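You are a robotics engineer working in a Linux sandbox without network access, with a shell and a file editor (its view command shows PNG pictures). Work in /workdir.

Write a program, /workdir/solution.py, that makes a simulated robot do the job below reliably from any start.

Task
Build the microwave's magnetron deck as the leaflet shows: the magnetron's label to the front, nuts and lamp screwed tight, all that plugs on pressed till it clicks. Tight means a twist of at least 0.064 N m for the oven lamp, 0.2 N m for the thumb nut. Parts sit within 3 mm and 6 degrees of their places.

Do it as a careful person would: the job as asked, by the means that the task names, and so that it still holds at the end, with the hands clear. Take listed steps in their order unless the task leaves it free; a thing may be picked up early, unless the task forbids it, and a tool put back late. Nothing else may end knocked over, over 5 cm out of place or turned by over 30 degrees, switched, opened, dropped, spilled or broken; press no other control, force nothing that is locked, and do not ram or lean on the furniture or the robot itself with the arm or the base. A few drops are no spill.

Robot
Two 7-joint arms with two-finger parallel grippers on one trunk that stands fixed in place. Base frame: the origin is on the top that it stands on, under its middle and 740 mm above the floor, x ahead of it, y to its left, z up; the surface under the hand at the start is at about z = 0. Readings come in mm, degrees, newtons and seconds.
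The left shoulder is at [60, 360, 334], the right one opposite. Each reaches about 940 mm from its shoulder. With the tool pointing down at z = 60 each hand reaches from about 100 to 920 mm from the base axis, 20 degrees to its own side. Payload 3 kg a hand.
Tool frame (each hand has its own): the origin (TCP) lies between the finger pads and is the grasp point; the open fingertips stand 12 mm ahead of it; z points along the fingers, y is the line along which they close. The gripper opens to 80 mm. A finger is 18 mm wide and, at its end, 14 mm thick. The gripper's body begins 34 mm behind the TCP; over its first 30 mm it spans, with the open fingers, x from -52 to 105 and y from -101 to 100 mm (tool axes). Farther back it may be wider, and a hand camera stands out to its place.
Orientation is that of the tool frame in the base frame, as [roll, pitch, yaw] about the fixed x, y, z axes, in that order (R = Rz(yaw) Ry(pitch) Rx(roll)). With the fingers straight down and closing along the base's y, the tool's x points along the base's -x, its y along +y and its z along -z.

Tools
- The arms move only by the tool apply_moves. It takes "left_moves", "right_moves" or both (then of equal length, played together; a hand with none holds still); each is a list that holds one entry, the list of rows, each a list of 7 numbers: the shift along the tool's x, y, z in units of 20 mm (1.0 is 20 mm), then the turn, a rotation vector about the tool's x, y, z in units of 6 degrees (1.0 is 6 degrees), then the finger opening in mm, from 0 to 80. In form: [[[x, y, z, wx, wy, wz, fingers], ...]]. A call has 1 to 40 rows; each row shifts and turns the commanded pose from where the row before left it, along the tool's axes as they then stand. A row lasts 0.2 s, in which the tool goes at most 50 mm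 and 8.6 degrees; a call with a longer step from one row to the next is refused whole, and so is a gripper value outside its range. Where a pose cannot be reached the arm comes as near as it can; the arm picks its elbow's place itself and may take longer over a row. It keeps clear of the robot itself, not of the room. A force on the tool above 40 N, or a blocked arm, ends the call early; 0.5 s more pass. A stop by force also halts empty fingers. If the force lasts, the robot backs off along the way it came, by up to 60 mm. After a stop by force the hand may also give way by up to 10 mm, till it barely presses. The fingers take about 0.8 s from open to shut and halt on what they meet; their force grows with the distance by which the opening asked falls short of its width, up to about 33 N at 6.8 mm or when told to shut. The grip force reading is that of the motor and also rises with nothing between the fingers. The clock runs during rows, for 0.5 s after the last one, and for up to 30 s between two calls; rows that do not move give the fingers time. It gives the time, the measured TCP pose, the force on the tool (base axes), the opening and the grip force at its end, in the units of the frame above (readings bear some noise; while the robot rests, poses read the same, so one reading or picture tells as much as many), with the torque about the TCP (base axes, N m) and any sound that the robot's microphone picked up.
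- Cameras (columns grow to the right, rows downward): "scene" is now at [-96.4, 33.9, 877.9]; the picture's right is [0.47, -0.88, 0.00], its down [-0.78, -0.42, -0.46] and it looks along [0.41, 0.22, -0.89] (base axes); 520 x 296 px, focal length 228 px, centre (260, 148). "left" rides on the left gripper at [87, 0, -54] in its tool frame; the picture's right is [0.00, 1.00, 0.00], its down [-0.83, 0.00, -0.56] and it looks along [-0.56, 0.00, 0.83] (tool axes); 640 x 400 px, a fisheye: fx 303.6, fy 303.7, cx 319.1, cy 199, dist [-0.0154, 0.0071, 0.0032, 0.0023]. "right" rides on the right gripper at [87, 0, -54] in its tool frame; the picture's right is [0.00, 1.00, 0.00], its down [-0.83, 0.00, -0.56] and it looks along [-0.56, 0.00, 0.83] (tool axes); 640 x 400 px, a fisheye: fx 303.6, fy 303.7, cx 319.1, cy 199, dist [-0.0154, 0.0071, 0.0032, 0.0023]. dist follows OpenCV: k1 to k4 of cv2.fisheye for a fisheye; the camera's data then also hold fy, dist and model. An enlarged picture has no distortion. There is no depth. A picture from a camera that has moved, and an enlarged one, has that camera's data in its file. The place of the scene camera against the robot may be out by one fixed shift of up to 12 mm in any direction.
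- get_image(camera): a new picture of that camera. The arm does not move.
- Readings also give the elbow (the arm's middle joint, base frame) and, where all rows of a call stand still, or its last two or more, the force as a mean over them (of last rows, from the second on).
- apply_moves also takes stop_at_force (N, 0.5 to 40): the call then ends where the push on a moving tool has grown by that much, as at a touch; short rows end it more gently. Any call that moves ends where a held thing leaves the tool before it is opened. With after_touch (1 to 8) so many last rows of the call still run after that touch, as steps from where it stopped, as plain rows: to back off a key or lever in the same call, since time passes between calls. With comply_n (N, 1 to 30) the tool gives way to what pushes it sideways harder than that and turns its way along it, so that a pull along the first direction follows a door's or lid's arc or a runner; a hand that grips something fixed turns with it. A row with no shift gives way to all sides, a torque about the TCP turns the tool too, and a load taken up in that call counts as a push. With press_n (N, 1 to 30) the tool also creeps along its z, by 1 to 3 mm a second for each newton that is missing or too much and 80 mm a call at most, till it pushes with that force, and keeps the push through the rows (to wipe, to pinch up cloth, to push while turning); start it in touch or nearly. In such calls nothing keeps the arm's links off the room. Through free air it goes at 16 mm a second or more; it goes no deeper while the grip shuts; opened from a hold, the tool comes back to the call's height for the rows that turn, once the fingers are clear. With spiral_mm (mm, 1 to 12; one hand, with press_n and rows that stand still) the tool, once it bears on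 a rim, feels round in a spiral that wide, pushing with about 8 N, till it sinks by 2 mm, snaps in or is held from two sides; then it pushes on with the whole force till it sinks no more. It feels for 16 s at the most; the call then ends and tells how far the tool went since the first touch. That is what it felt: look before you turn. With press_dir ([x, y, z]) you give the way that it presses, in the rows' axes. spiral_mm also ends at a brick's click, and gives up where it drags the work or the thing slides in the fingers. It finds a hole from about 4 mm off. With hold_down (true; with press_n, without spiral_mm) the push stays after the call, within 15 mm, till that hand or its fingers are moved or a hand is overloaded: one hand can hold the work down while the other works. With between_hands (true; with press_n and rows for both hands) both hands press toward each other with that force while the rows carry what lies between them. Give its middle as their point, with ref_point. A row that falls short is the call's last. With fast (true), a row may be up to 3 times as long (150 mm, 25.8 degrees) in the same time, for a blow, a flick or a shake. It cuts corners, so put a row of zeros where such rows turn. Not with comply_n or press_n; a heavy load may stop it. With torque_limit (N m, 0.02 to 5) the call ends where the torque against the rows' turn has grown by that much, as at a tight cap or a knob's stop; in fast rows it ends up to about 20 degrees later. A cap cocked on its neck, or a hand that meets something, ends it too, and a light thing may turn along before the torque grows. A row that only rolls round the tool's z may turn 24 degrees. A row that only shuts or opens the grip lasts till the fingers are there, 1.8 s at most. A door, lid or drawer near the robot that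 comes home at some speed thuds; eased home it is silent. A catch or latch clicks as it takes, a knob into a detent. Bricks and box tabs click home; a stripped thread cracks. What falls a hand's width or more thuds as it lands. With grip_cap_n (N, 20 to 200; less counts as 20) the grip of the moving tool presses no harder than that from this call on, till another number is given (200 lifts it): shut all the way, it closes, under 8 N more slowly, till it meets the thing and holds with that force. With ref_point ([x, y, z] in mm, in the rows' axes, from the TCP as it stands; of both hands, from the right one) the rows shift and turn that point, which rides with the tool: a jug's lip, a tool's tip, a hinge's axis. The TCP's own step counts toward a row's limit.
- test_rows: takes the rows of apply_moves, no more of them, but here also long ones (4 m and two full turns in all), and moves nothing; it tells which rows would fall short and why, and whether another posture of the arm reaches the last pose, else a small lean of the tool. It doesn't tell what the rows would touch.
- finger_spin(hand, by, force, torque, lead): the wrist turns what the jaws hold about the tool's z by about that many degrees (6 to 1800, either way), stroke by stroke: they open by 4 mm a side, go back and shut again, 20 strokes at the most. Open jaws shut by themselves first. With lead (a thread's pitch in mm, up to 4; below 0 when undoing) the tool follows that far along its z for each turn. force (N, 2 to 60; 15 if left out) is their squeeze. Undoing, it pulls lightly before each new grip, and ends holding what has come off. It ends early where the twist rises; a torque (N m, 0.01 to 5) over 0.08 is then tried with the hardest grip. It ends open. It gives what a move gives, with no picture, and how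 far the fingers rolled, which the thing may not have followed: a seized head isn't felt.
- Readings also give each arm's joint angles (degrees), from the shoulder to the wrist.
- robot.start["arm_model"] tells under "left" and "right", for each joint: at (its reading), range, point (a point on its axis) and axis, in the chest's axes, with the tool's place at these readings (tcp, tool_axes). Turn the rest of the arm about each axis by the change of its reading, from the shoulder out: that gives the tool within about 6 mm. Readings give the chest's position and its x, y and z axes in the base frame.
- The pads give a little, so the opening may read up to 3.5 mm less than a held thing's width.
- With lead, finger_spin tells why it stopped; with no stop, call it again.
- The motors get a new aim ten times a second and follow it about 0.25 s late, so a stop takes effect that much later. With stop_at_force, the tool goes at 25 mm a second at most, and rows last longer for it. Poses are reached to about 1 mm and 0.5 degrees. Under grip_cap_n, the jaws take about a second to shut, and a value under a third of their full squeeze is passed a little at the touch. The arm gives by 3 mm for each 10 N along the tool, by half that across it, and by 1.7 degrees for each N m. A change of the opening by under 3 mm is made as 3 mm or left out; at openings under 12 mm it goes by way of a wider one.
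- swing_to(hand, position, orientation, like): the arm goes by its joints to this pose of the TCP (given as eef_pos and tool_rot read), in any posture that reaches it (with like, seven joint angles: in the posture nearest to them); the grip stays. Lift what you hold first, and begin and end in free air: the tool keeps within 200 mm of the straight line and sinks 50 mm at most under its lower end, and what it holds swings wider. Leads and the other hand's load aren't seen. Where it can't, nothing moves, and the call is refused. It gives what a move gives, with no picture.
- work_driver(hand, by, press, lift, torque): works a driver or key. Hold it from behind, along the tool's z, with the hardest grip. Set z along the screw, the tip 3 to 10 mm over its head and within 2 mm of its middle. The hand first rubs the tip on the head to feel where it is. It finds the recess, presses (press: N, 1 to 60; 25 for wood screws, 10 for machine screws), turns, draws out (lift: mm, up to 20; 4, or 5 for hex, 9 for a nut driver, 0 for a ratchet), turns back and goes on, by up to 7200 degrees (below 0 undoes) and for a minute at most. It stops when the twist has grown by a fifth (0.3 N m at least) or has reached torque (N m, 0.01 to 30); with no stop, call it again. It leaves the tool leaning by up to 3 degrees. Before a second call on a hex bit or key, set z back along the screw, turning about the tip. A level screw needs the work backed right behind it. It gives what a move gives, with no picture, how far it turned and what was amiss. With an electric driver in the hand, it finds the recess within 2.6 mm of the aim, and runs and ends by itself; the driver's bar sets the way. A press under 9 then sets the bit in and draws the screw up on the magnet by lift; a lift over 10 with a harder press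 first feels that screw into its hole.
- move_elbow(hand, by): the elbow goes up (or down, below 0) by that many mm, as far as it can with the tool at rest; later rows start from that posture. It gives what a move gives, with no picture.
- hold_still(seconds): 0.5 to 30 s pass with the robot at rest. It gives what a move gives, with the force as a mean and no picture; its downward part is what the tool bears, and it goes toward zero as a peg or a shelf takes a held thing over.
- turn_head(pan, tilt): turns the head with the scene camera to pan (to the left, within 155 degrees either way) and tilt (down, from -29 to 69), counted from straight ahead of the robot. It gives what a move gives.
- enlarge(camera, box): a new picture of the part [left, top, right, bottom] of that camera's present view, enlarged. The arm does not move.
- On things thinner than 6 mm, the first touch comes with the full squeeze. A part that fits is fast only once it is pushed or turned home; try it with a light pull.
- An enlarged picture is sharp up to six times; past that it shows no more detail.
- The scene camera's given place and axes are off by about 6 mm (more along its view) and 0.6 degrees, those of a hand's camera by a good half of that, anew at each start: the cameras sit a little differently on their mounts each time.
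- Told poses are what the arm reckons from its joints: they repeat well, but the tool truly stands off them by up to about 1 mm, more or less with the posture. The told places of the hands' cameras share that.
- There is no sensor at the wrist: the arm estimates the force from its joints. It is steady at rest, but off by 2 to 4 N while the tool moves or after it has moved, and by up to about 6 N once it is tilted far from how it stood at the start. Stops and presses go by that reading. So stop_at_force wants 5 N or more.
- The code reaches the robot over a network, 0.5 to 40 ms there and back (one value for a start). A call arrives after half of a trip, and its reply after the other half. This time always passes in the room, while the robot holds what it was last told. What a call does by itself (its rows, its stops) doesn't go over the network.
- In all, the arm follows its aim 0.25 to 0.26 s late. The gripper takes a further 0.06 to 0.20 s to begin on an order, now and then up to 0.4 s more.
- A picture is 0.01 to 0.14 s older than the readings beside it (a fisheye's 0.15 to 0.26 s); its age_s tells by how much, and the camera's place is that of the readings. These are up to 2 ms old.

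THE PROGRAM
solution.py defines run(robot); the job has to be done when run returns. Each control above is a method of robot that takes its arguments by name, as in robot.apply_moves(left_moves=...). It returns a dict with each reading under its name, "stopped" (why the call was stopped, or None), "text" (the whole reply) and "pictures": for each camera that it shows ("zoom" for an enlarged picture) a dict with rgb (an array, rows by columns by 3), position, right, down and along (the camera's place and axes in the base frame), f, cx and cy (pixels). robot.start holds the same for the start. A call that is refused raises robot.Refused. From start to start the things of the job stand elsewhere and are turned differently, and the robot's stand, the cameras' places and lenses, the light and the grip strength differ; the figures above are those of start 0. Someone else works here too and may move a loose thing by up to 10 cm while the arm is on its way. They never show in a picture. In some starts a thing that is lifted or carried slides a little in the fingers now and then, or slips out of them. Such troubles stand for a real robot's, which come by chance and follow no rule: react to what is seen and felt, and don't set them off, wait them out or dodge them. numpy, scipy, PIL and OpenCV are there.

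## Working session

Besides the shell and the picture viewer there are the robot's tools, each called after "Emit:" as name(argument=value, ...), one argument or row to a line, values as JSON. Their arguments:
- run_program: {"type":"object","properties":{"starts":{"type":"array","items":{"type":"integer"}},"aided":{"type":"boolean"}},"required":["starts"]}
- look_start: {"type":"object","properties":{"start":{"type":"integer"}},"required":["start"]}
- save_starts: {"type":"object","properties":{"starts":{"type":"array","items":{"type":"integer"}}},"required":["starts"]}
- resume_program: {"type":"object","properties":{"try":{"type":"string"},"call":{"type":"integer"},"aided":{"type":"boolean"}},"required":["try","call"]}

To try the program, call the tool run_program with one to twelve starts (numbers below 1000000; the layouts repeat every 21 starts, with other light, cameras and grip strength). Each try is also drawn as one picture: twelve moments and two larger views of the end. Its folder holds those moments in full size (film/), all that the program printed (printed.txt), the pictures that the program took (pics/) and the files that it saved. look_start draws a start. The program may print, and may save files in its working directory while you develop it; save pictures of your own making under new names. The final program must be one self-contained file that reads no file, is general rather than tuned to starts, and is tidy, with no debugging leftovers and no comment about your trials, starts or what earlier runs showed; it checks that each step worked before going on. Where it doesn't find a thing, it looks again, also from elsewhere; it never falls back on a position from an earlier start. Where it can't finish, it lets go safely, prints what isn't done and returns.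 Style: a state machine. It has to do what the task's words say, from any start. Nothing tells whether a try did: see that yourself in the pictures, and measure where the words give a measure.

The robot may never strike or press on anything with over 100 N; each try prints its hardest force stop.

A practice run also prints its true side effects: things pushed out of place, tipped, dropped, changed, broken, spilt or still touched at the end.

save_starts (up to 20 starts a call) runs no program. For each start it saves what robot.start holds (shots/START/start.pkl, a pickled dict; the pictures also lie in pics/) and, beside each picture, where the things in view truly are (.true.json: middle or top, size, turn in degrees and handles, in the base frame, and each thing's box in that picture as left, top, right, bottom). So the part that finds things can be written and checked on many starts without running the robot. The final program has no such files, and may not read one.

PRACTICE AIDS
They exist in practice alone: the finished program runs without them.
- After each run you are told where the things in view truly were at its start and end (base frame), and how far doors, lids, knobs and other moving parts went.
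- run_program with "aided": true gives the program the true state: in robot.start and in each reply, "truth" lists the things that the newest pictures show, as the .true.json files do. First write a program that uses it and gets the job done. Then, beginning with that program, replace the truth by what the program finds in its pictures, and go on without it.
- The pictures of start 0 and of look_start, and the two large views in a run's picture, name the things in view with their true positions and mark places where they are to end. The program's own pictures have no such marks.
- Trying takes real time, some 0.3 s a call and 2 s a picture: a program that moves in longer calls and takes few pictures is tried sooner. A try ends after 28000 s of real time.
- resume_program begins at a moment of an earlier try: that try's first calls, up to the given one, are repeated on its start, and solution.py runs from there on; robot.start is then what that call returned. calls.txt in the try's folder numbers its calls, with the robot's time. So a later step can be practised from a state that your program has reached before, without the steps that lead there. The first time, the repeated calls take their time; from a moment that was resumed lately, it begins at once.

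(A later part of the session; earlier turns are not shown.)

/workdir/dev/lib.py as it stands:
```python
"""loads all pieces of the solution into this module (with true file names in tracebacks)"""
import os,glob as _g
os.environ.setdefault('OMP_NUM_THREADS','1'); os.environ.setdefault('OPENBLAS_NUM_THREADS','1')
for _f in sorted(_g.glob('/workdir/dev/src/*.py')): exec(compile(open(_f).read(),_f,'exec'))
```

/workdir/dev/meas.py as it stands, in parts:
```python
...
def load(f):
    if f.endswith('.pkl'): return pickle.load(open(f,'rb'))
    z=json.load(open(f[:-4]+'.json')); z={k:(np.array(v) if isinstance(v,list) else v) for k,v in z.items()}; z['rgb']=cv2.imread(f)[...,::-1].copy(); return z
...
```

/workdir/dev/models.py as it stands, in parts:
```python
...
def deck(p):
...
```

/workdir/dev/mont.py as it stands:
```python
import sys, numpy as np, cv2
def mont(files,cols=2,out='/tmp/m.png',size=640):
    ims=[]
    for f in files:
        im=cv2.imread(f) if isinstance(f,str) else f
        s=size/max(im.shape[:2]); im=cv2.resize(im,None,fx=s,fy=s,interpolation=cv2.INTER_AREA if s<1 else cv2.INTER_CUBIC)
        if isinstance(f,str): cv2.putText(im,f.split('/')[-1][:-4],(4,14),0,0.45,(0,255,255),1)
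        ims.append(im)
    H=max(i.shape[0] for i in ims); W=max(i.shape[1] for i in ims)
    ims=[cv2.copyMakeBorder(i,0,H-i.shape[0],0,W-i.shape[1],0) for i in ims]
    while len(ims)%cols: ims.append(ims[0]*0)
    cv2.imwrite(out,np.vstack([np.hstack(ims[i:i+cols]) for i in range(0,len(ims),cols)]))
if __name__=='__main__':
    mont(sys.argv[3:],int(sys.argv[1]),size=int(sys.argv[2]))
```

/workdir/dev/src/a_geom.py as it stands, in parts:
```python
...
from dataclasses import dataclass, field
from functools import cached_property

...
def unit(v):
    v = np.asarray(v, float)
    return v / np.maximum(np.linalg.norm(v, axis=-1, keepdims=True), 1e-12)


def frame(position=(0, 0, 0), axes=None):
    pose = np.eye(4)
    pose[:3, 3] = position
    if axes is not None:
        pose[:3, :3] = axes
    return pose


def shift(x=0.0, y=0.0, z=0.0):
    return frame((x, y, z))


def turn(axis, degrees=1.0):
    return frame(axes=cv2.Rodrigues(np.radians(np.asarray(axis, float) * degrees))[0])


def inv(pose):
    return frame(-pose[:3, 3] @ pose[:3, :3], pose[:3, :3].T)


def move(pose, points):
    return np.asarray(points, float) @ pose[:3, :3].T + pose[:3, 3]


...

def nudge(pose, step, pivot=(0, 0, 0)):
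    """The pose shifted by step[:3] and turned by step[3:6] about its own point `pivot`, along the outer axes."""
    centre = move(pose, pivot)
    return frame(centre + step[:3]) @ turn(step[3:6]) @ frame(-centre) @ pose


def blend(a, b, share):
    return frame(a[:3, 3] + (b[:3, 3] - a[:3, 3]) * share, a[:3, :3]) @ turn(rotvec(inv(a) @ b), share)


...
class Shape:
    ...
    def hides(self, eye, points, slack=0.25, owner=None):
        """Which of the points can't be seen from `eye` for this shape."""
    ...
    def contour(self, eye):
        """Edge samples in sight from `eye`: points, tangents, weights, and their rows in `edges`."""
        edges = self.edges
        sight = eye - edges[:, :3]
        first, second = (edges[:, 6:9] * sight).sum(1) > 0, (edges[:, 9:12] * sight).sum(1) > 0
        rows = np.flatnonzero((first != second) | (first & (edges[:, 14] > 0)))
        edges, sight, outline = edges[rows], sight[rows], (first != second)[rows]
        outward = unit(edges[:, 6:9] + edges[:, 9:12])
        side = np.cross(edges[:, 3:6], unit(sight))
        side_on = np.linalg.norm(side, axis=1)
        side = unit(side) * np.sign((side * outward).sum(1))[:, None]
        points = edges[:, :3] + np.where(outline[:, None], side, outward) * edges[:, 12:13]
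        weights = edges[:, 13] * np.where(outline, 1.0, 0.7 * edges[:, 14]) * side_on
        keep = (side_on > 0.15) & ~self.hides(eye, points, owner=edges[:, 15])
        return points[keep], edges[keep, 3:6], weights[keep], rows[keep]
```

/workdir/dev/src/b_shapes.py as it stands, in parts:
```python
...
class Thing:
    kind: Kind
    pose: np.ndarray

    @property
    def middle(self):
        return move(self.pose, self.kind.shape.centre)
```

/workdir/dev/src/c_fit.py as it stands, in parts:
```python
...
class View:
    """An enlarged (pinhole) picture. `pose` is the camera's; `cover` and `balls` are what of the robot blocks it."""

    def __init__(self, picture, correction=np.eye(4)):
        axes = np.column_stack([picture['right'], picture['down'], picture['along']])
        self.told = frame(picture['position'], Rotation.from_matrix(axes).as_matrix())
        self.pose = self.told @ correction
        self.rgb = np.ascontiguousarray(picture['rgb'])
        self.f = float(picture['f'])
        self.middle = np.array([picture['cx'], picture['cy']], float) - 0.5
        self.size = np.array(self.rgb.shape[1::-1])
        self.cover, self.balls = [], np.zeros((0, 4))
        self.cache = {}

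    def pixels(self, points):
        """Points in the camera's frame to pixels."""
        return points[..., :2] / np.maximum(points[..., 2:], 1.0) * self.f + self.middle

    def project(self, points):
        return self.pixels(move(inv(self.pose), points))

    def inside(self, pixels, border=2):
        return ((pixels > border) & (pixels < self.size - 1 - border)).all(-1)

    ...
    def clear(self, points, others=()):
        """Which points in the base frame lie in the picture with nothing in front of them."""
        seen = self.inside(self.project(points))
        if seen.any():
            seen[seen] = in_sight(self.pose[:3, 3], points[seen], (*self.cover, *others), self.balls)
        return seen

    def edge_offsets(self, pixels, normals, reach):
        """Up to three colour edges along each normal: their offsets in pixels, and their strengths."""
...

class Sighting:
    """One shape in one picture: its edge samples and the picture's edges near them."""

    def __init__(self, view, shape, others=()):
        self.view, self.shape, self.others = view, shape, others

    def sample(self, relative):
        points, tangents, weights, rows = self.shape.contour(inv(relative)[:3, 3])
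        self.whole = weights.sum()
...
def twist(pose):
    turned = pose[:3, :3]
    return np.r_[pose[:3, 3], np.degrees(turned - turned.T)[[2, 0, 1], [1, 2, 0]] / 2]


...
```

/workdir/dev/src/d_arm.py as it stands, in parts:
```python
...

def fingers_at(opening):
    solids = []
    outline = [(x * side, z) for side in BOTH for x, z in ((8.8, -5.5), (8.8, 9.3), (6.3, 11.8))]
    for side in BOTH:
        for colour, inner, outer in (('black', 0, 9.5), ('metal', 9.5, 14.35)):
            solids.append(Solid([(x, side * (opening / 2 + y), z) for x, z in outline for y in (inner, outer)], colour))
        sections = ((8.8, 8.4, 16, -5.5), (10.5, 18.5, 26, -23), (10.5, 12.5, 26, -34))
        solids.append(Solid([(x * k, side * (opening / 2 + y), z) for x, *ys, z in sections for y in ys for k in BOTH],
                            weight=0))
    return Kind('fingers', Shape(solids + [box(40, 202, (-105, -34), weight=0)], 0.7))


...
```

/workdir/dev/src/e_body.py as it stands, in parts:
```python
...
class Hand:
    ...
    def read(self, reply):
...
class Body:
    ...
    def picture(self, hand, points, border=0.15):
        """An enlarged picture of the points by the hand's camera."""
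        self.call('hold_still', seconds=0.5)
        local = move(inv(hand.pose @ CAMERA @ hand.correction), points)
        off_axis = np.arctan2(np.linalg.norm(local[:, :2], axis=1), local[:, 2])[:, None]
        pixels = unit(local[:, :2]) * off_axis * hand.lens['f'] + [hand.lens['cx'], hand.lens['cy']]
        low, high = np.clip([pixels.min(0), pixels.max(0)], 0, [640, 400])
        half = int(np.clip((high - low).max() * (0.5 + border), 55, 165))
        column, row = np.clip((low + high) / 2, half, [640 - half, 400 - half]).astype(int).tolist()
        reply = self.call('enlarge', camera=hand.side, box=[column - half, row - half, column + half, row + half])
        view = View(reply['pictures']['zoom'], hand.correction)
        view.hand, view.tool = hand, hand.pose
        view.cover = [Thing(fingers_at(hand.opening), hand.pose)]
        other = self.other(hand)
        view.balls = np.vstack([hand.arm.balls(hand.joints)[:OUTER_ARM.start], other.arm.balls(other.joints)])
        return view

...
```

```bash
cd /workdir/dev; python3 - <<'E'
s=open('/workdir/dev/src/c_fit.py').read()
a=s.index("class Sighting:")
s=s[:a]+'''class Play:
    """An unknown small motion: none, give or take so many mm along and degrees about each axis."""

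    def __init__(self, mm, degrees):
        self.spread = np.r_[np.broadcast_to(mm, 3), np.broadcast_to(degrees, 3)].astype(float)
        self.pose = np.eye(4)

    def offset(self):
        return np.r_[self.pose[:3, 3], np.degrees(cv2.Rodrigues(self.pose[:3, :3])[0][:, 0])]

    def change(self, step):
        self.pose = frame(self.pose[:3, 3] + step[:3], turn(step[3:])[:3, :3] @ self.pose[:3, :3])


def product(path):
    return reduce(np.matmul, [getattr(link, 'pose', link) for link in path])


class Sighting:
    """One shape in one picture. `path` is the poses and plays that lead from the camera to the shape."""

    def __init__(self, view, shape, path, others=(), own=False):
        self.view, self.shape, self.path, self.others, self.own = view, shape, path, others, own

    def search(self, reach):
        """Samples the shape's visible edges, and finds the picture's edges within `reach` mm of them."""
        view, relative = self.view, product(self.path)
        points, tangents, weights = self.shape.contour(inv(relative)[:3, 3])
        local = move(relative, points)
        seen = view.inside(view.pixels(local)) if self.own else view.clear(move(view.pose, local), self.others)
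        self.share = weights[seen].sum() / max(weights.sum(), 1e-9)
        self.points, self.weights = points[seen], weights[seen]
        self.pixels = view.pixels(local[seen])
        ahead = view.pixels(move(relative, self.points + 0.1 * tangents[seen]))
        self.normals = unit(ahead - self.pixels)[:, ::-1] * [1, -1]
        self.reach = max(2.5, reach * view.f / max(move(relative, self.shape.centre)[2], 50))
        self.offsets = self.strength = np.zeros((0, 3))
        if seen.any():
            self.offsets, self.strength = view.edge_offsets(self.pixels, self.normals, self.reach)

    def equations(self):
        """Misses in pixels, their weights, and how they change with each play."""
        relative, levers = np.eye(4), {}
        for link in self.path:
            if isinstance(link, Play):
                levers[link] = relative @ frame(link.pose[:3, 3])
            relative = relative @ getattr(link, 'pose', link)
        points = move(relative, self.points)
        misses = self.offsets - ((self.view.pixels(points) - self.pixels) * self.normals).sum(1)[:, None]
        merit = np.sqrt(self.strength) / (1 + (misses / (0.35 * self.reach)) ** 2)
        rows, best = np.arange(len(points)), merit.argmax(1)
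        misses, strength = misses[rows, best], self.strength[rows, best]
        self.agree = np.maximum(0, 1 - (misses / self.reach) ** 2) ** 2 / (1 + (misses / (0.3 * self.reach)) ** 2)
        self.agree *= strength / (strength + 4)
        pull = np.column_stack([self.normals, -(self.normals * points[:, :2]).sum(1) / points[:, 2]])
        pull *= self.view.f / points[:, 2:]
        changes = {play: np.hstack([pull @ lever[:3, :3], np.radians(np.cross(points - lever[:3, 3], pull)) @ lever[:3, :3]])
                   for play, lever in levers.items()}
        return misses, self.agree * self.weights, changes


def adjust(sightings, reaches):
    """Sets the plays so that the shapes lie on the pictures' edges; returns the share of their edges that do."""
    plays = list({link: None for sighting in sightings for link in sighting.path if isinstance(link, Play)})
    columns = {play: np.arange(6) + 6 * index for index, play in enumerate(plays)}
    stiffness = np.concatenate([play.spread for play in plays]) ** -2
    for reach in reaches:
        for sighting in sightings:
            sighting.search(reach)
        for _ in range(4):
            matrix, vector = np.diag(stiffness), -stiffness * np.concatenate([play.offset() for play in plays])
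            for sighting in sightings:
                misses, weights, changes = sighting.equations()
                used = np.concatenate([columns[play] for play in changes])
                change = np.hstack(list(changes.values()))
                weights = weights / (0.5 * sighting.reach) ** 2
                matrix[np.ix_(used, used)] += change.T @ (change * weights[:, None])
                vector[used] += change.T @ (misses * weights)
            for play, step in zip(plays, np.linalg.solve(matrix, vector).reshape(-1, 6)):
                play.change(step)
    return agreement(sightings)


def agreement(sightings):
    return float(sum(s.agree @ s.weights for s in sightings) / max(sum(s.weights.sum() for s in sightings), 1e-9))


def loosened(thing, mm, degrees):
    """The path to a thing that may be off by so much along and about the base's axes."""
    return [frame(thing.middle), Play(mm, degrees), frame(-thing.middle) @ thing.pose]


def camera_path(view):
    return [Play(0.25, 0.03), inv(view.pose)]


def refine(thing, views, others, reaches, mm=(6, 6, 3), degrees=(8, 8, 15)):
    """The thing laid on its edges in the views, and the share of its edges that fit."""
    path = loosened(thing, mm, degrees)
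    agreed = adjust([Sighting(view, thing.kind.shape, camera_path(view) + path, others) for view in views], reaches)
    return Thing(thing.kind, product(path)), agreed


def calibrate(views, deck, others, reaches):
    """Finds how the cameras truly sit on their hands, from the deck and the fingers; returns the deck."""
    mounts = {view.hand: Play(4, 0.5) for view in views}
    path = loosened(deck, (8, 8, 0.2), (0.05, 0.05, 3))
    sightings = []
    for view in views:
        mount, fingers = mounts[view.hand], view.cover[0]
        sightings += [Sighting(view, deck.kind.shape, [mount] + camera_path(view) + path, others),
                      Sighting(view, fingers.kind.shape, [mount, inv(view.pose) @ fingers.pose], own=True)]
    agreed = adjust(sightings, reaches)
    for hand, mount in mounts.items():
        hand.correction = hand.correction @ inv(mount.pose)
    return Thing(deck.kind, product(path)), agreed


'''
s=s.replace('''    def __init__(self, picture, correction=np.eye(4)):
        axes''','''    def __init__(self, picture, hand):
        self.hand = hand
        axes''').replace("        self.pose = self.told @ correction\n","")
s=s.replace('''    def pixels(self, points):''','''    @property
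    def pose(self):
        return self.told @ self.hand.correction

    def pixels(self, points):''')
open('/workdir/dev/src/c_fit.py','w').write(s)
s=open('/workdir/dev/src/a_geom.py').read()
s=s.replace("from functools import cached_property","from functools import cache, cached_property, reduce")
s=s.replace("points, tangents, weights, and their rows in `edges`.","points, tangents and weights.").replace("weights[keep], rows[keep]","weights[keep]")
a=s.index("def nudge"); b=s.index("def blend"); s=s[:a]+s[b:]
open('/workdir/dev/src/a_geom.py','w').write(s)
s=open('/workdir/dev/src/e_body.py').read()
s=s.replace("""View(reply['pictures']['zoom'], hand.correction)
        view.hand, view.tool = hand, hand.pose
""","""View(reply['pictures']['zoom'], hand)
""").replace("fingers_at(hand.opening)","fingers_at(round(hand.opening, 1))")
open('/workdir/dev/src/e_body.py','w').write(s)
s=open('/workdir/dev/src/d_arm.py').read()
s=s.replace("def fingers_at","@cache\ndef fingers_at")
open('/workdir/dev/src/d_arm.py','w').write(s)
E
cat > data.py <<'E'
from lib import *
import pickle,glob,time,json
from mont import mont
NAMES={'magnetron deck':DECK,'mesh gasket':GASKET,'magnetron':MAGNETRON,'fan motor':MOTOR,'air duct':DUCT,'capacitor':CAPACITOR,'rubber grommet':GROMMET,'thumb nut':NUT,'thermal cutout':CUTOUT,'filter box lid':LID,'blower wheel':WHEEL,'cartridge fuse':FUSE,'power relay':RELAY,'terminal boot':BOOT,'oven lamp':LAMP}
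class H:
    def __init__(s,side): s.side=side; s.correction=np.eye(4); s.cast=None
def survey(k):
    d=pickle.load(open(sorted(glob.glob(f'/workdir/runs/*_start{k}/survey.pkl'))[-1],'rb')); hs={s:H(s) for s in('left','right')}; V=[]
    for o in d['views']:
        v=View(o['pic'],hs[o['side']]); v.cover=[Thing(fingers_at(round(o['opening'],1)),o['tool'])]; v.balls=o['balls']; v.tag=o['tag']; V.append(v)
    return V,hs,[t for t in d['truth'] if t['name'] in NAMES]
def from_truth(t):
    k=NAMES[t['name']]; return Thing(k,frame(t['centre'])@turn(Z,t['yaw'])@frame(-k.shape.centre))
def overlay(v,things,crop=None,size=640,color=(255,0,255),others=()):
    im=v.rgb[...,::-1].copy(); A=np.array([[size/640,0,0],[0,size/640,0.]])
    if crop is not None:
        c=v.project(crop.middle); r=1.35*crop.kind.shape.radius*v.f/np.linalg.norm(crop.middle-v.pose[:3,3]); k=size/2/r; A=np.array([[k,0,size/2-k*c[0]],[0,k,size/2-k*c[1]]])
    im=cv2.warpAffine(im,A,(size,size),flags=cv2.INTER_CUBIC)
    for t in things:
        s=Sighting(v,t.kind.shape,[inv(v.pose)@t.pose],[o for o in others if o is not t],own=t.kind.name=='fingers'); s.search(1)
        for q in s.pixels*A[0,0]+A[:,2]: cv2.circle(im,tuple((q*16).astype(int)),8,color,-1,cv2.LINE_AA,4)
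    return im
E
cat > /tmp/t.py <<'E'
import sys; sys.path.insert(0,'/workdir/dev')
from data import *
out={}
for k in range(10):
    V,hs,T=survey(k); t0=time.time(); deck=from_truth([t for t in T if t['name']=='magnetron deck'][0]); deck.pose[2,3]=0
    d0=Thing(DECK,shift(3,-4)@deck.pose@turn(Z,1))
    DV=[v for v in V if v.tag!='survey']
    d,a=calibrate(DV,d0,[],[9,6,4]); d,a=calibrate(DV,d,[],[2.5,1.5,1,.7])
    p=Play(1,1); s=''
    for h in hs.values(): p.pose=h.correction; s+=str(p.offset().round(2))
    print(k,'%.2f %.1fs'%(a,time.time()-t0),(d.pose[:3,3]-deck.pose[:3,3]).round(2),s)
    out[k]=({s:h.correction for s,h in hs.items()},d.pose)
pickle.dump(out,open('/workdir/dev/calib.pkl','wb'))
mont([overlay(v,[d,v.cover[0]]) for v in DV[:6]],3,size=600)
E
python3 /tmp/t.py
```

```text
0 0.57 0.8s [-1.23  0.06  0.07] [ 2.31  1.27 -1.62 -0.12 -0.28  0.11][ 2.42  1.07 -3.23  0.19  0.   -0.26]
1 0.57 0.6s [-0.37 -0.26  0.11] [ 0.72 -2.73 -2.84  0.07 -0.18  0.28][-3.36  4.5  -4.6   0.29 -0.02 -0.3 ]
2 0.45 0.6s [ 0.15 -0.41 -0.06] [0.34 3.52 1.38 0.2  0.22 0.18][-2.84  5.26  2.36  0.28 -0.12 -0.24]
3 0.61 0.6s [-0.65 -0.77  0.23] [-0.82  2.67 -5.36  0.24 -0.04  0.3 ][ 0.66  0.45  3.87 -0.1  -0.17 -0.03]
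4 0.58 0.7s [-0.09  0.17  0.09] [-1.48 -0.42 -4.48 -0.24  0.67 -0.19][ 1.34  0.14 -2.2  -0.01 -0.35  0.26]
5 0.57 0.7s [-0.42 -0.57  0.11] [0.14 1.02 0.93 0.05 0.14 0.1 ][ 3.78  1.42 -3.88  0.21  0.08  0.12]
6 0.62 0.7s [-0.15 -0.71 -0.16] [-2.72  1.87  1.05  0.37 -0.11 -0.31][ 0.2  -1.33 -5.22  0.23  0.12 -0.23]
7 0.45 0.7s [ 0.43 -0.34 -0.2 ] [-0.61  3.31  4.6  -0.13  0.43 -0.03][0.26 2.18 2.72 0.17 0.16 0.06]
8 0.58 0.7s [ 0.84  0.74 -0.19] [-0.87  0.47 -3.82 -0.12  0.24 -0.26][-7.4   0.39  5.53  0.03  0.69  0.14]
9 0.54 0.7s [-0.24 -0.67  0.14] [-2.52 -3.33 -2.72 -0.13  0.23 -0.07][ 2.55  1.02 -0.03  0.04 -0.06 -0.14]
```

View /tmp/m.png

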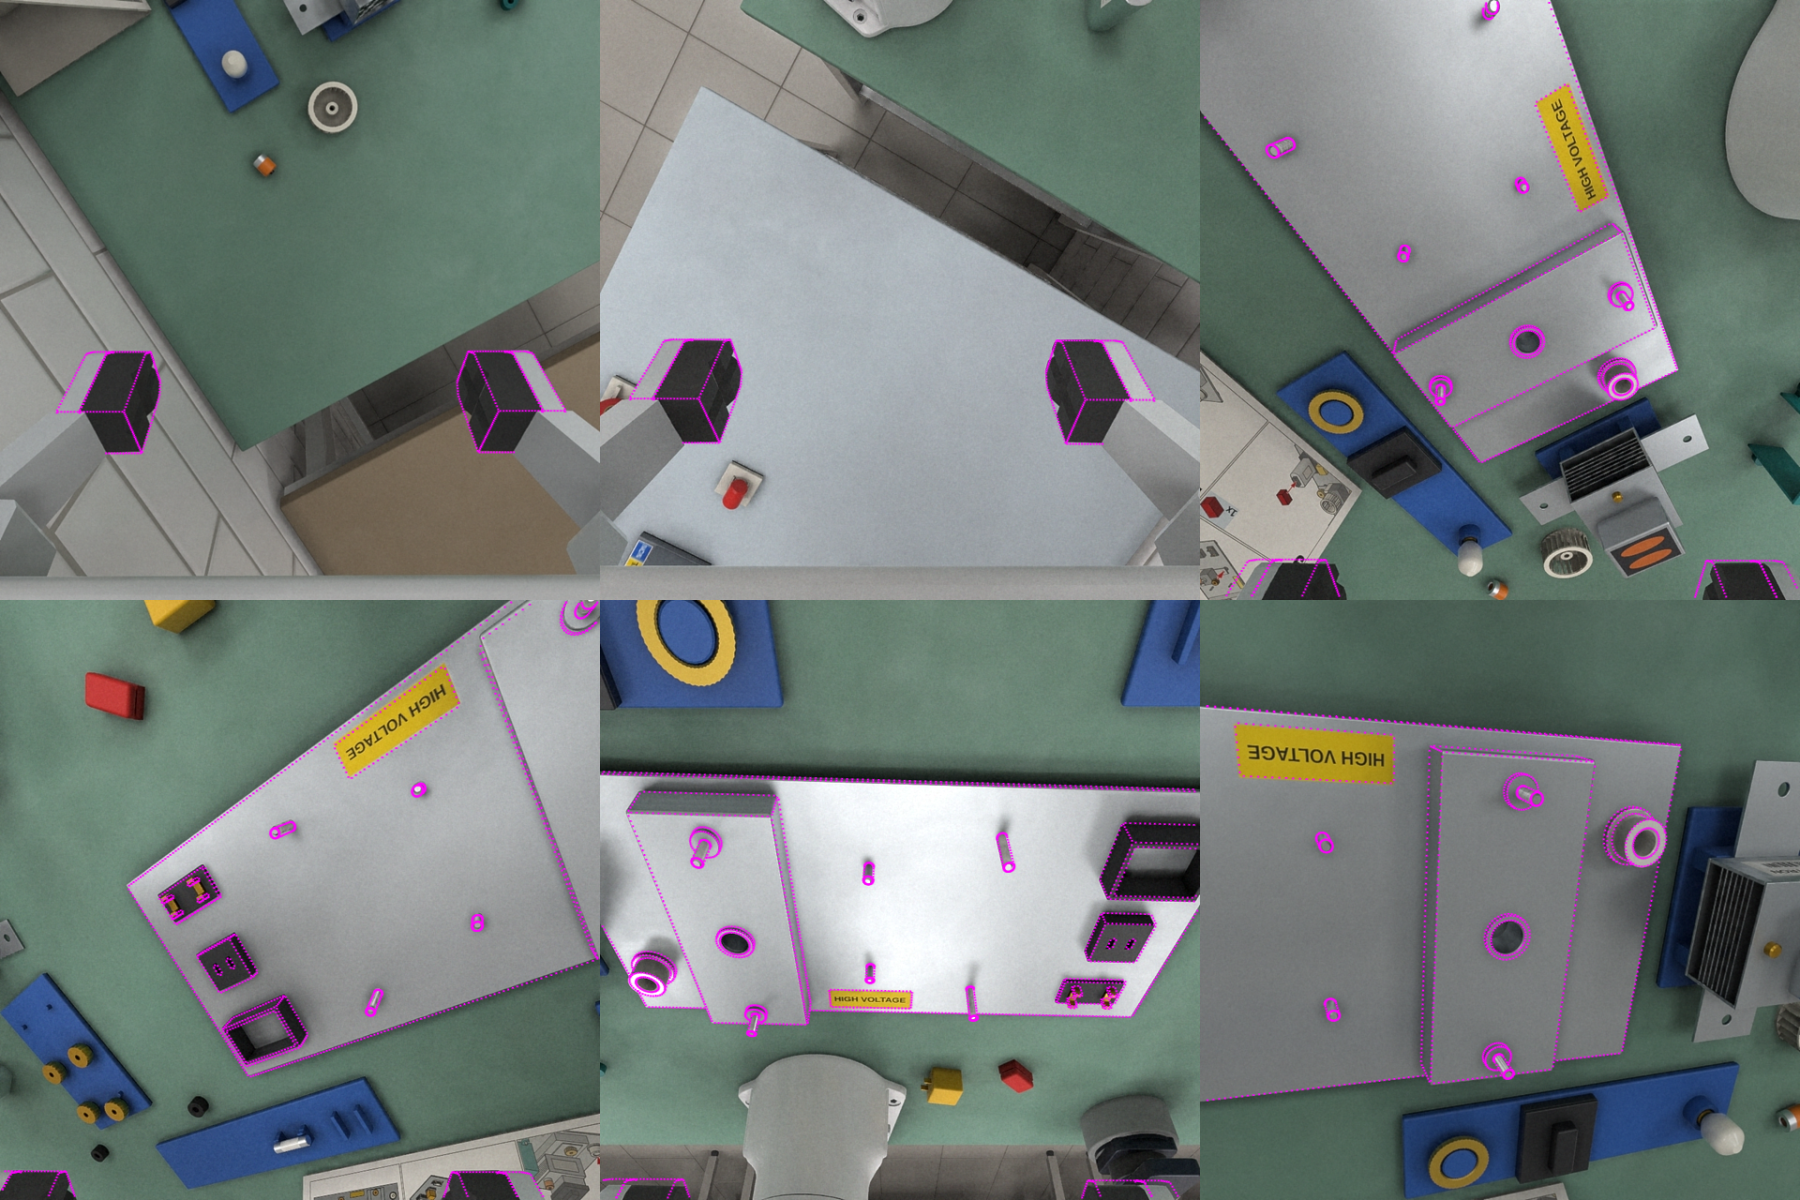

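```bash
cd /workdir/dev; python3 - <<'E'
import pickle,numpy as np
from models import *
d=pickle.load(open('deck3.pkl','rb'))
for k,v in d[1].items(): print(k,twist(v).round(2))
E
cat > /tmp/t.py <<'E'
import sys; sys.path.insert(0,'/workdir/dev')
from data import *
C=pickle.load(open('/workdir/dev/calib.pkl','rb'))
rows={}; fits={}
def table(rgb):
    p=rgb[::6,::6].reshape(-1,3).astype(float)+4; u=np.log(p[:,0]/p[:,1]); v=np.log(p[:,2]/p[:,1])
    m=(u<-.1)&(v<-.02)&(u>-.6)&(v>-.6)&(p[:,1]>50); return np.median(p[m],0),m.mean()
for k in range(10):
    V,hs,T=survey(k)
    for s in hs: hs[s].correction=C[k][0][s]
    th=[Thing(DECK,C[k][1])]+[from_truth(t) for t in T if t['tilt']<2 and t['name']!='magnetron deck']
    for i,t in enumerate(th[1:],1):
        vs=[v for v in V if v.clear(t.middle[None])[0]]
        th[i],a=refine(t,vs[:4],[o for o in th if o is not t],[3,2,1.5],(1,1,.5),(.5,.5,1))
    fits[k]=[(t.kind.name,t.pose) for t in th]
    print(k,[(s,np.median([table(v.rgb)[0] for v in V if v.hand.side==s],0).round(),np.percentile([table(v.rgb)[0][1] for v in V if v.hand.side==s],[0,100]).round()) for s in hs])
    for v in V:
        ref,share=table(v.rgb)
        im=np.log((cv2.GaussianBlur(v.rgb,(0,0),.8)+4.)/ref)
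        def add(key,px): rows.setdefault(key,[]).append(im[px[:,1].round().astype(int),px[:,0].round().astype(int)])
        for t in th:
            p,n,si=t.kind.shape.faces; p,n,si=p[:1500],n[:1500],si[:1500]; w=move(t.pose,p); eye=v.pose[:3,3]
            ok=((unit(eye-w)*(n@t.pose[:3,:3].T)).sum(1)>.35)&v.clear(w,[o for o in th if o is not t])&~t.kind.shape.hides(move(inv(t.pose),eye),p)
            cols=np.array([str(s.colour) for s in t.kind.shape.solids])[si]
            for c in set(cols[ok]): add((c,t.kind.name),v.project(w[ok&(cols==c)]))
        g=np.column_stack([np.random.uniform(0,700,300),np.random.uniform(-420,650,300),np.full(300,.5)]); g=g[(g[:,0]<420)|(abs(g[:,1]-th[0].pose[1,3])>400)]
        add(('table','table'),v.project(g[v.clear(g,th)]))
pickle.dump(fits,open('/workdir/dev/fits.pkl','wb'))
rows={k:np.vstack(v) for k,v in rows.items()}; pickle.dump(rows,open('/workdir/dev/colours.pkl','wb'))
for k in sorted(rows):
    x=rows[k]; f=np.column_stack([x[:,0]-x[:,1],x[:,2]-x[:,1],x.max(1)])
    print('%-8s %-10s %6d'%(*k,len(x)),' | '.join(' '.join('%5.2f'%q for q in np.percentile(f[:,j],[5,25,50,75,95])) for j in range(3)))
E
python3 /tmp/t.py
```

```text
(2, 'left') [0.94 3.2  1.43 0.09 0.01 0.33]
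(2, 'right') [-2.32  4.34  2.84 -0.05 -0.26 -0.02]
(4, 'left') [-1.01  0.4  -4.57 -0.16  0.64 -0.13]
(4, 'right') [ 1.09 -0.4  -2.33 -0.07 -0.34  0.35]
0 [('left', array([107., 132., 116.]), array([111., 140.])), ('right', array([104., 129., 114.]), array([113., 133.]))]
1 [('left', array([ 90., 114., 103.]), array([104., 133.])), ('right', array([100., 128., 114.]), array([121., 144.]))]
2 [('left', array([108., 132., 116.]), array([119., 143.])), ('right', array([108., 131., 119.]), array([128., 140.]))]
3 [('left', array([111., 138., 120.]), array([124., 145.])), ('right', array([102., 120., 102.]), array([109., 123.]))]
4 [('left', array([ 95., 120., 108.]), array([102., 135.])), ('right', array([ 97., 120., 100.]), array([108., 129.]))]
5 [('left', array([100., 127., 114.]), array([107., 135.])), ('right', array([ 86., 106.,  92.]), array([ 94., 112.]))]
6 [('left', array([100., 122., 106.]), array([108., 130.])), ('right', array([ 99., 124., 110.]), array([114., 133.]))]
7 [('left', array([104., 126., 108.]), array([119., 139.])), ('right', array([105., 128., 112.]), array([123., 145.]))]
8 [('left', array([ 93., 114., 102.]), array([104., 128.])), ('right', array([104., 131., 119.]), array([119., 143.]))]
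9 [('left', array([ 89., 112., 100.]), array([102., 120.])), ('right', array([102., 126., 112.]), array([110., 138.]))]
None     deck         2022  0.13  0.18  0.20  0.21  0.25 |  0.05  0.11  0.13  0.14  0.17 | -1.75 -1.05 -0.36  0.06  0.60
None     duct          196 -1.44 -0.94 -0.68 -0.49 -0.32 |  0.05  0.08  0.10  0.11  0.12 | -1.59 -1.11 -0.78 -0.59 -0.29
None     gasket       7580 -0.27 -0.22 -0.16  0.06  0.38 | -0.47  0.36  0.60  0.63  0.66 | -0.44  0.07  0.26  0.33  0.41
None     grommet      1452  0.06  0.17  0.22  0.24  0.32 | -0.01  0.06  0.10  0.12  0.19 | -2.69 -2.19 -1.68 -1.27 -0.92
None     magnetron     228  0.01  0.04  0.07  0.14  0.19 |  0.01  0.04  0.07  0.11  0.14 | -0.88 -0.69 -0.44 -0.15  0.32
None     motor         525  0.02  0.06  0.12  0.17  0.20 |  0.02  0.05  0.08  0.11  0.13 | -0.68 -0.44 -0.23  0.13  0.55
None     nut          3017  0.28  0.47  0.51  0.59  0.73 | -1.32 -1.06 -0.90 -0.75 -0.24 | -1.55 -0.84 -0.28  0.19  0.64
None     wheel        7262  0.12  0.24  0.26  0.26  0.28 | -0.03  0.00  0.02  0.04  0.05 | -0.52 -0.20 -0.02  0.16  0.60
black    capacitor     712  0.20  0.22  0.23  0.24  0.25 |  0.10  0.12  0.13  0.14  0.16 | -1.01 -0.69 -0.59 -0.46 -0.09
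black    deck         2204  0.17  0.20  0.22  0.23  0.37 | -0.29  0.11  0.13  0.14  0.16 | -1.39 -1.03 -0.55 -0.28  0.22
black    grommet     15071 -0.02  0.07  0.16  0.22  0.25 | -0.03  0.02  0.07  0.10  0.13 | -1.83 -1.42 -0.93 -0.74 -0.38
black    lid         16484 -0.04  0.19  0.22  0.23  0.25 |  0.08  0.12  0.13  0.15  0.48 | -1.40 -0.88 -0.71 -0.60 -0.36
black    magnetron    1550  0.20  0.22  0.25  0.44  0.78 | -0.36  0.03  0.12  0.14  0.15 | -0.71 -0.56 -0.42  0.08  0.54
brass    deck            4  0.37  0.40  0.42  0.50  0.65 | -1.06 -0.82 -0.58 -0.38 -0.25 | -0.83 -0.76 -0.50 -0.24 -0.16
brass    gasket      10954  0.21  0.36  0.39  0.41  0.43 | -0.75 -0.70 -0.61 -0.44 -0.02 | -0.40  0.38  0.49  0.57  0.70
brass    magnetron      86  0.23  0.30  0.36  0.44  0.48 | -0.97 -0.61 -0.24 -0.07  0.07 | -0.18 -0.03  0.10  0.29  0.52
brass    nut         54939 -0.12  0.24  0.44  0.49  0.51 | -1.02 -0.91 -0.73 -0.33  0.29 | -0.96 -0.05  0.36  0.47  0.89
iron     motor       10237 -0.00  0.11  0.19  0.20  0.21 |  0.05  0.10  0.14  0.15  0.16 | -0.87 -0.55 -0.10  0.16  0.38
metal    deck        50783  0.18  0.19  0.20  0.21  0.22 |  0.11  0.12  0.13  0.13  0.14 |  0.13  0.37  0.48  0.68  0.86
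metal    magnetron   19809  0.05  0.16  0.19  0.20  0.22 |  0.05  0.11  0.13  0.13  0.15 | -1.31 -0.16  0.26  0.41  0.70
metal    motor       14809  0.12  0.19  0.20  0.21  0.24 |  0.06  0.11  0.12  0.13  0.14 | -0.26  0.30  0.44  0.64  0.87
mirror   capacitor    6645 -0.10 -0.03 -0.02  0.01  0.18 | -0.01  0.01  0.02  0.08  0.44 | -0.49 -0.32 -0.24 -0.15  0.26
orange   magnetron    1191  0.24  0.45  0.78  0.82  0.85 | -0.51 -0.45 -0.36  0.01  0.14 | -0.62 -0.30  0.48  0.55  0.60
orange   motor        1507  0.50  0.74  0.84  0.90  0.94 | -0.94 -0.79 -0.65 -0.41 -0.15 | -0.27  0.07  0.33  0.58  0.91
red      boot         3919  0.78  1.29  1.39  1.49  1.59 | -0.04  0.01  0.03  0.06  0.09 | -0.54 -0.19  0.39  0.55  0.62
table    table        8015 -0.11 -0.01  0.00  0.01  0.04 | -0.01 -0.00  0.00  0.01  0.57 | -0.37 -0.07  0.01  0.07  0.20
teal     duct        11802 -0.94 -0.79 -0.61 -0.45 -0.26 |  0.04  0.08  0.10  0.11  0.12 | -0.73 -0.41 -0.18  0.07  0.23
white    capacitor    3059  0.03  0.20  0.22  0.22  0.24 |  0.04  0.09  0.11  0.12  0.14 | -0.21  0.21  0.35  0.47  0.72
white    deck          646  0.20  0.22  0.23  0.23  0.25 |  0.06  0.07  0.08  0.09  0.11 | -0.27 -0.13  0.10  0.42  0.77
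white    motor        2041  0.17  0.20  0.22  0.24  0.28 | -0.01  0.01  0.02  0.05  0.06 | -0.18  0.05  0.18  0.69  0.80
white    wheel        8331  0.16  0.22  0.24  0.25  0.26 | -0.02  0.01  0.04  0.05  0.06 | -0.49 -0.16  0.39  0.71  0.81
yellow   deck         1352  0.33  0.36  0.37  0.38  0.39 | -1.61 -1.38 -1.21 -1.01 -0.55 |  0.46  0.68  0.76  0.80  0.86
```

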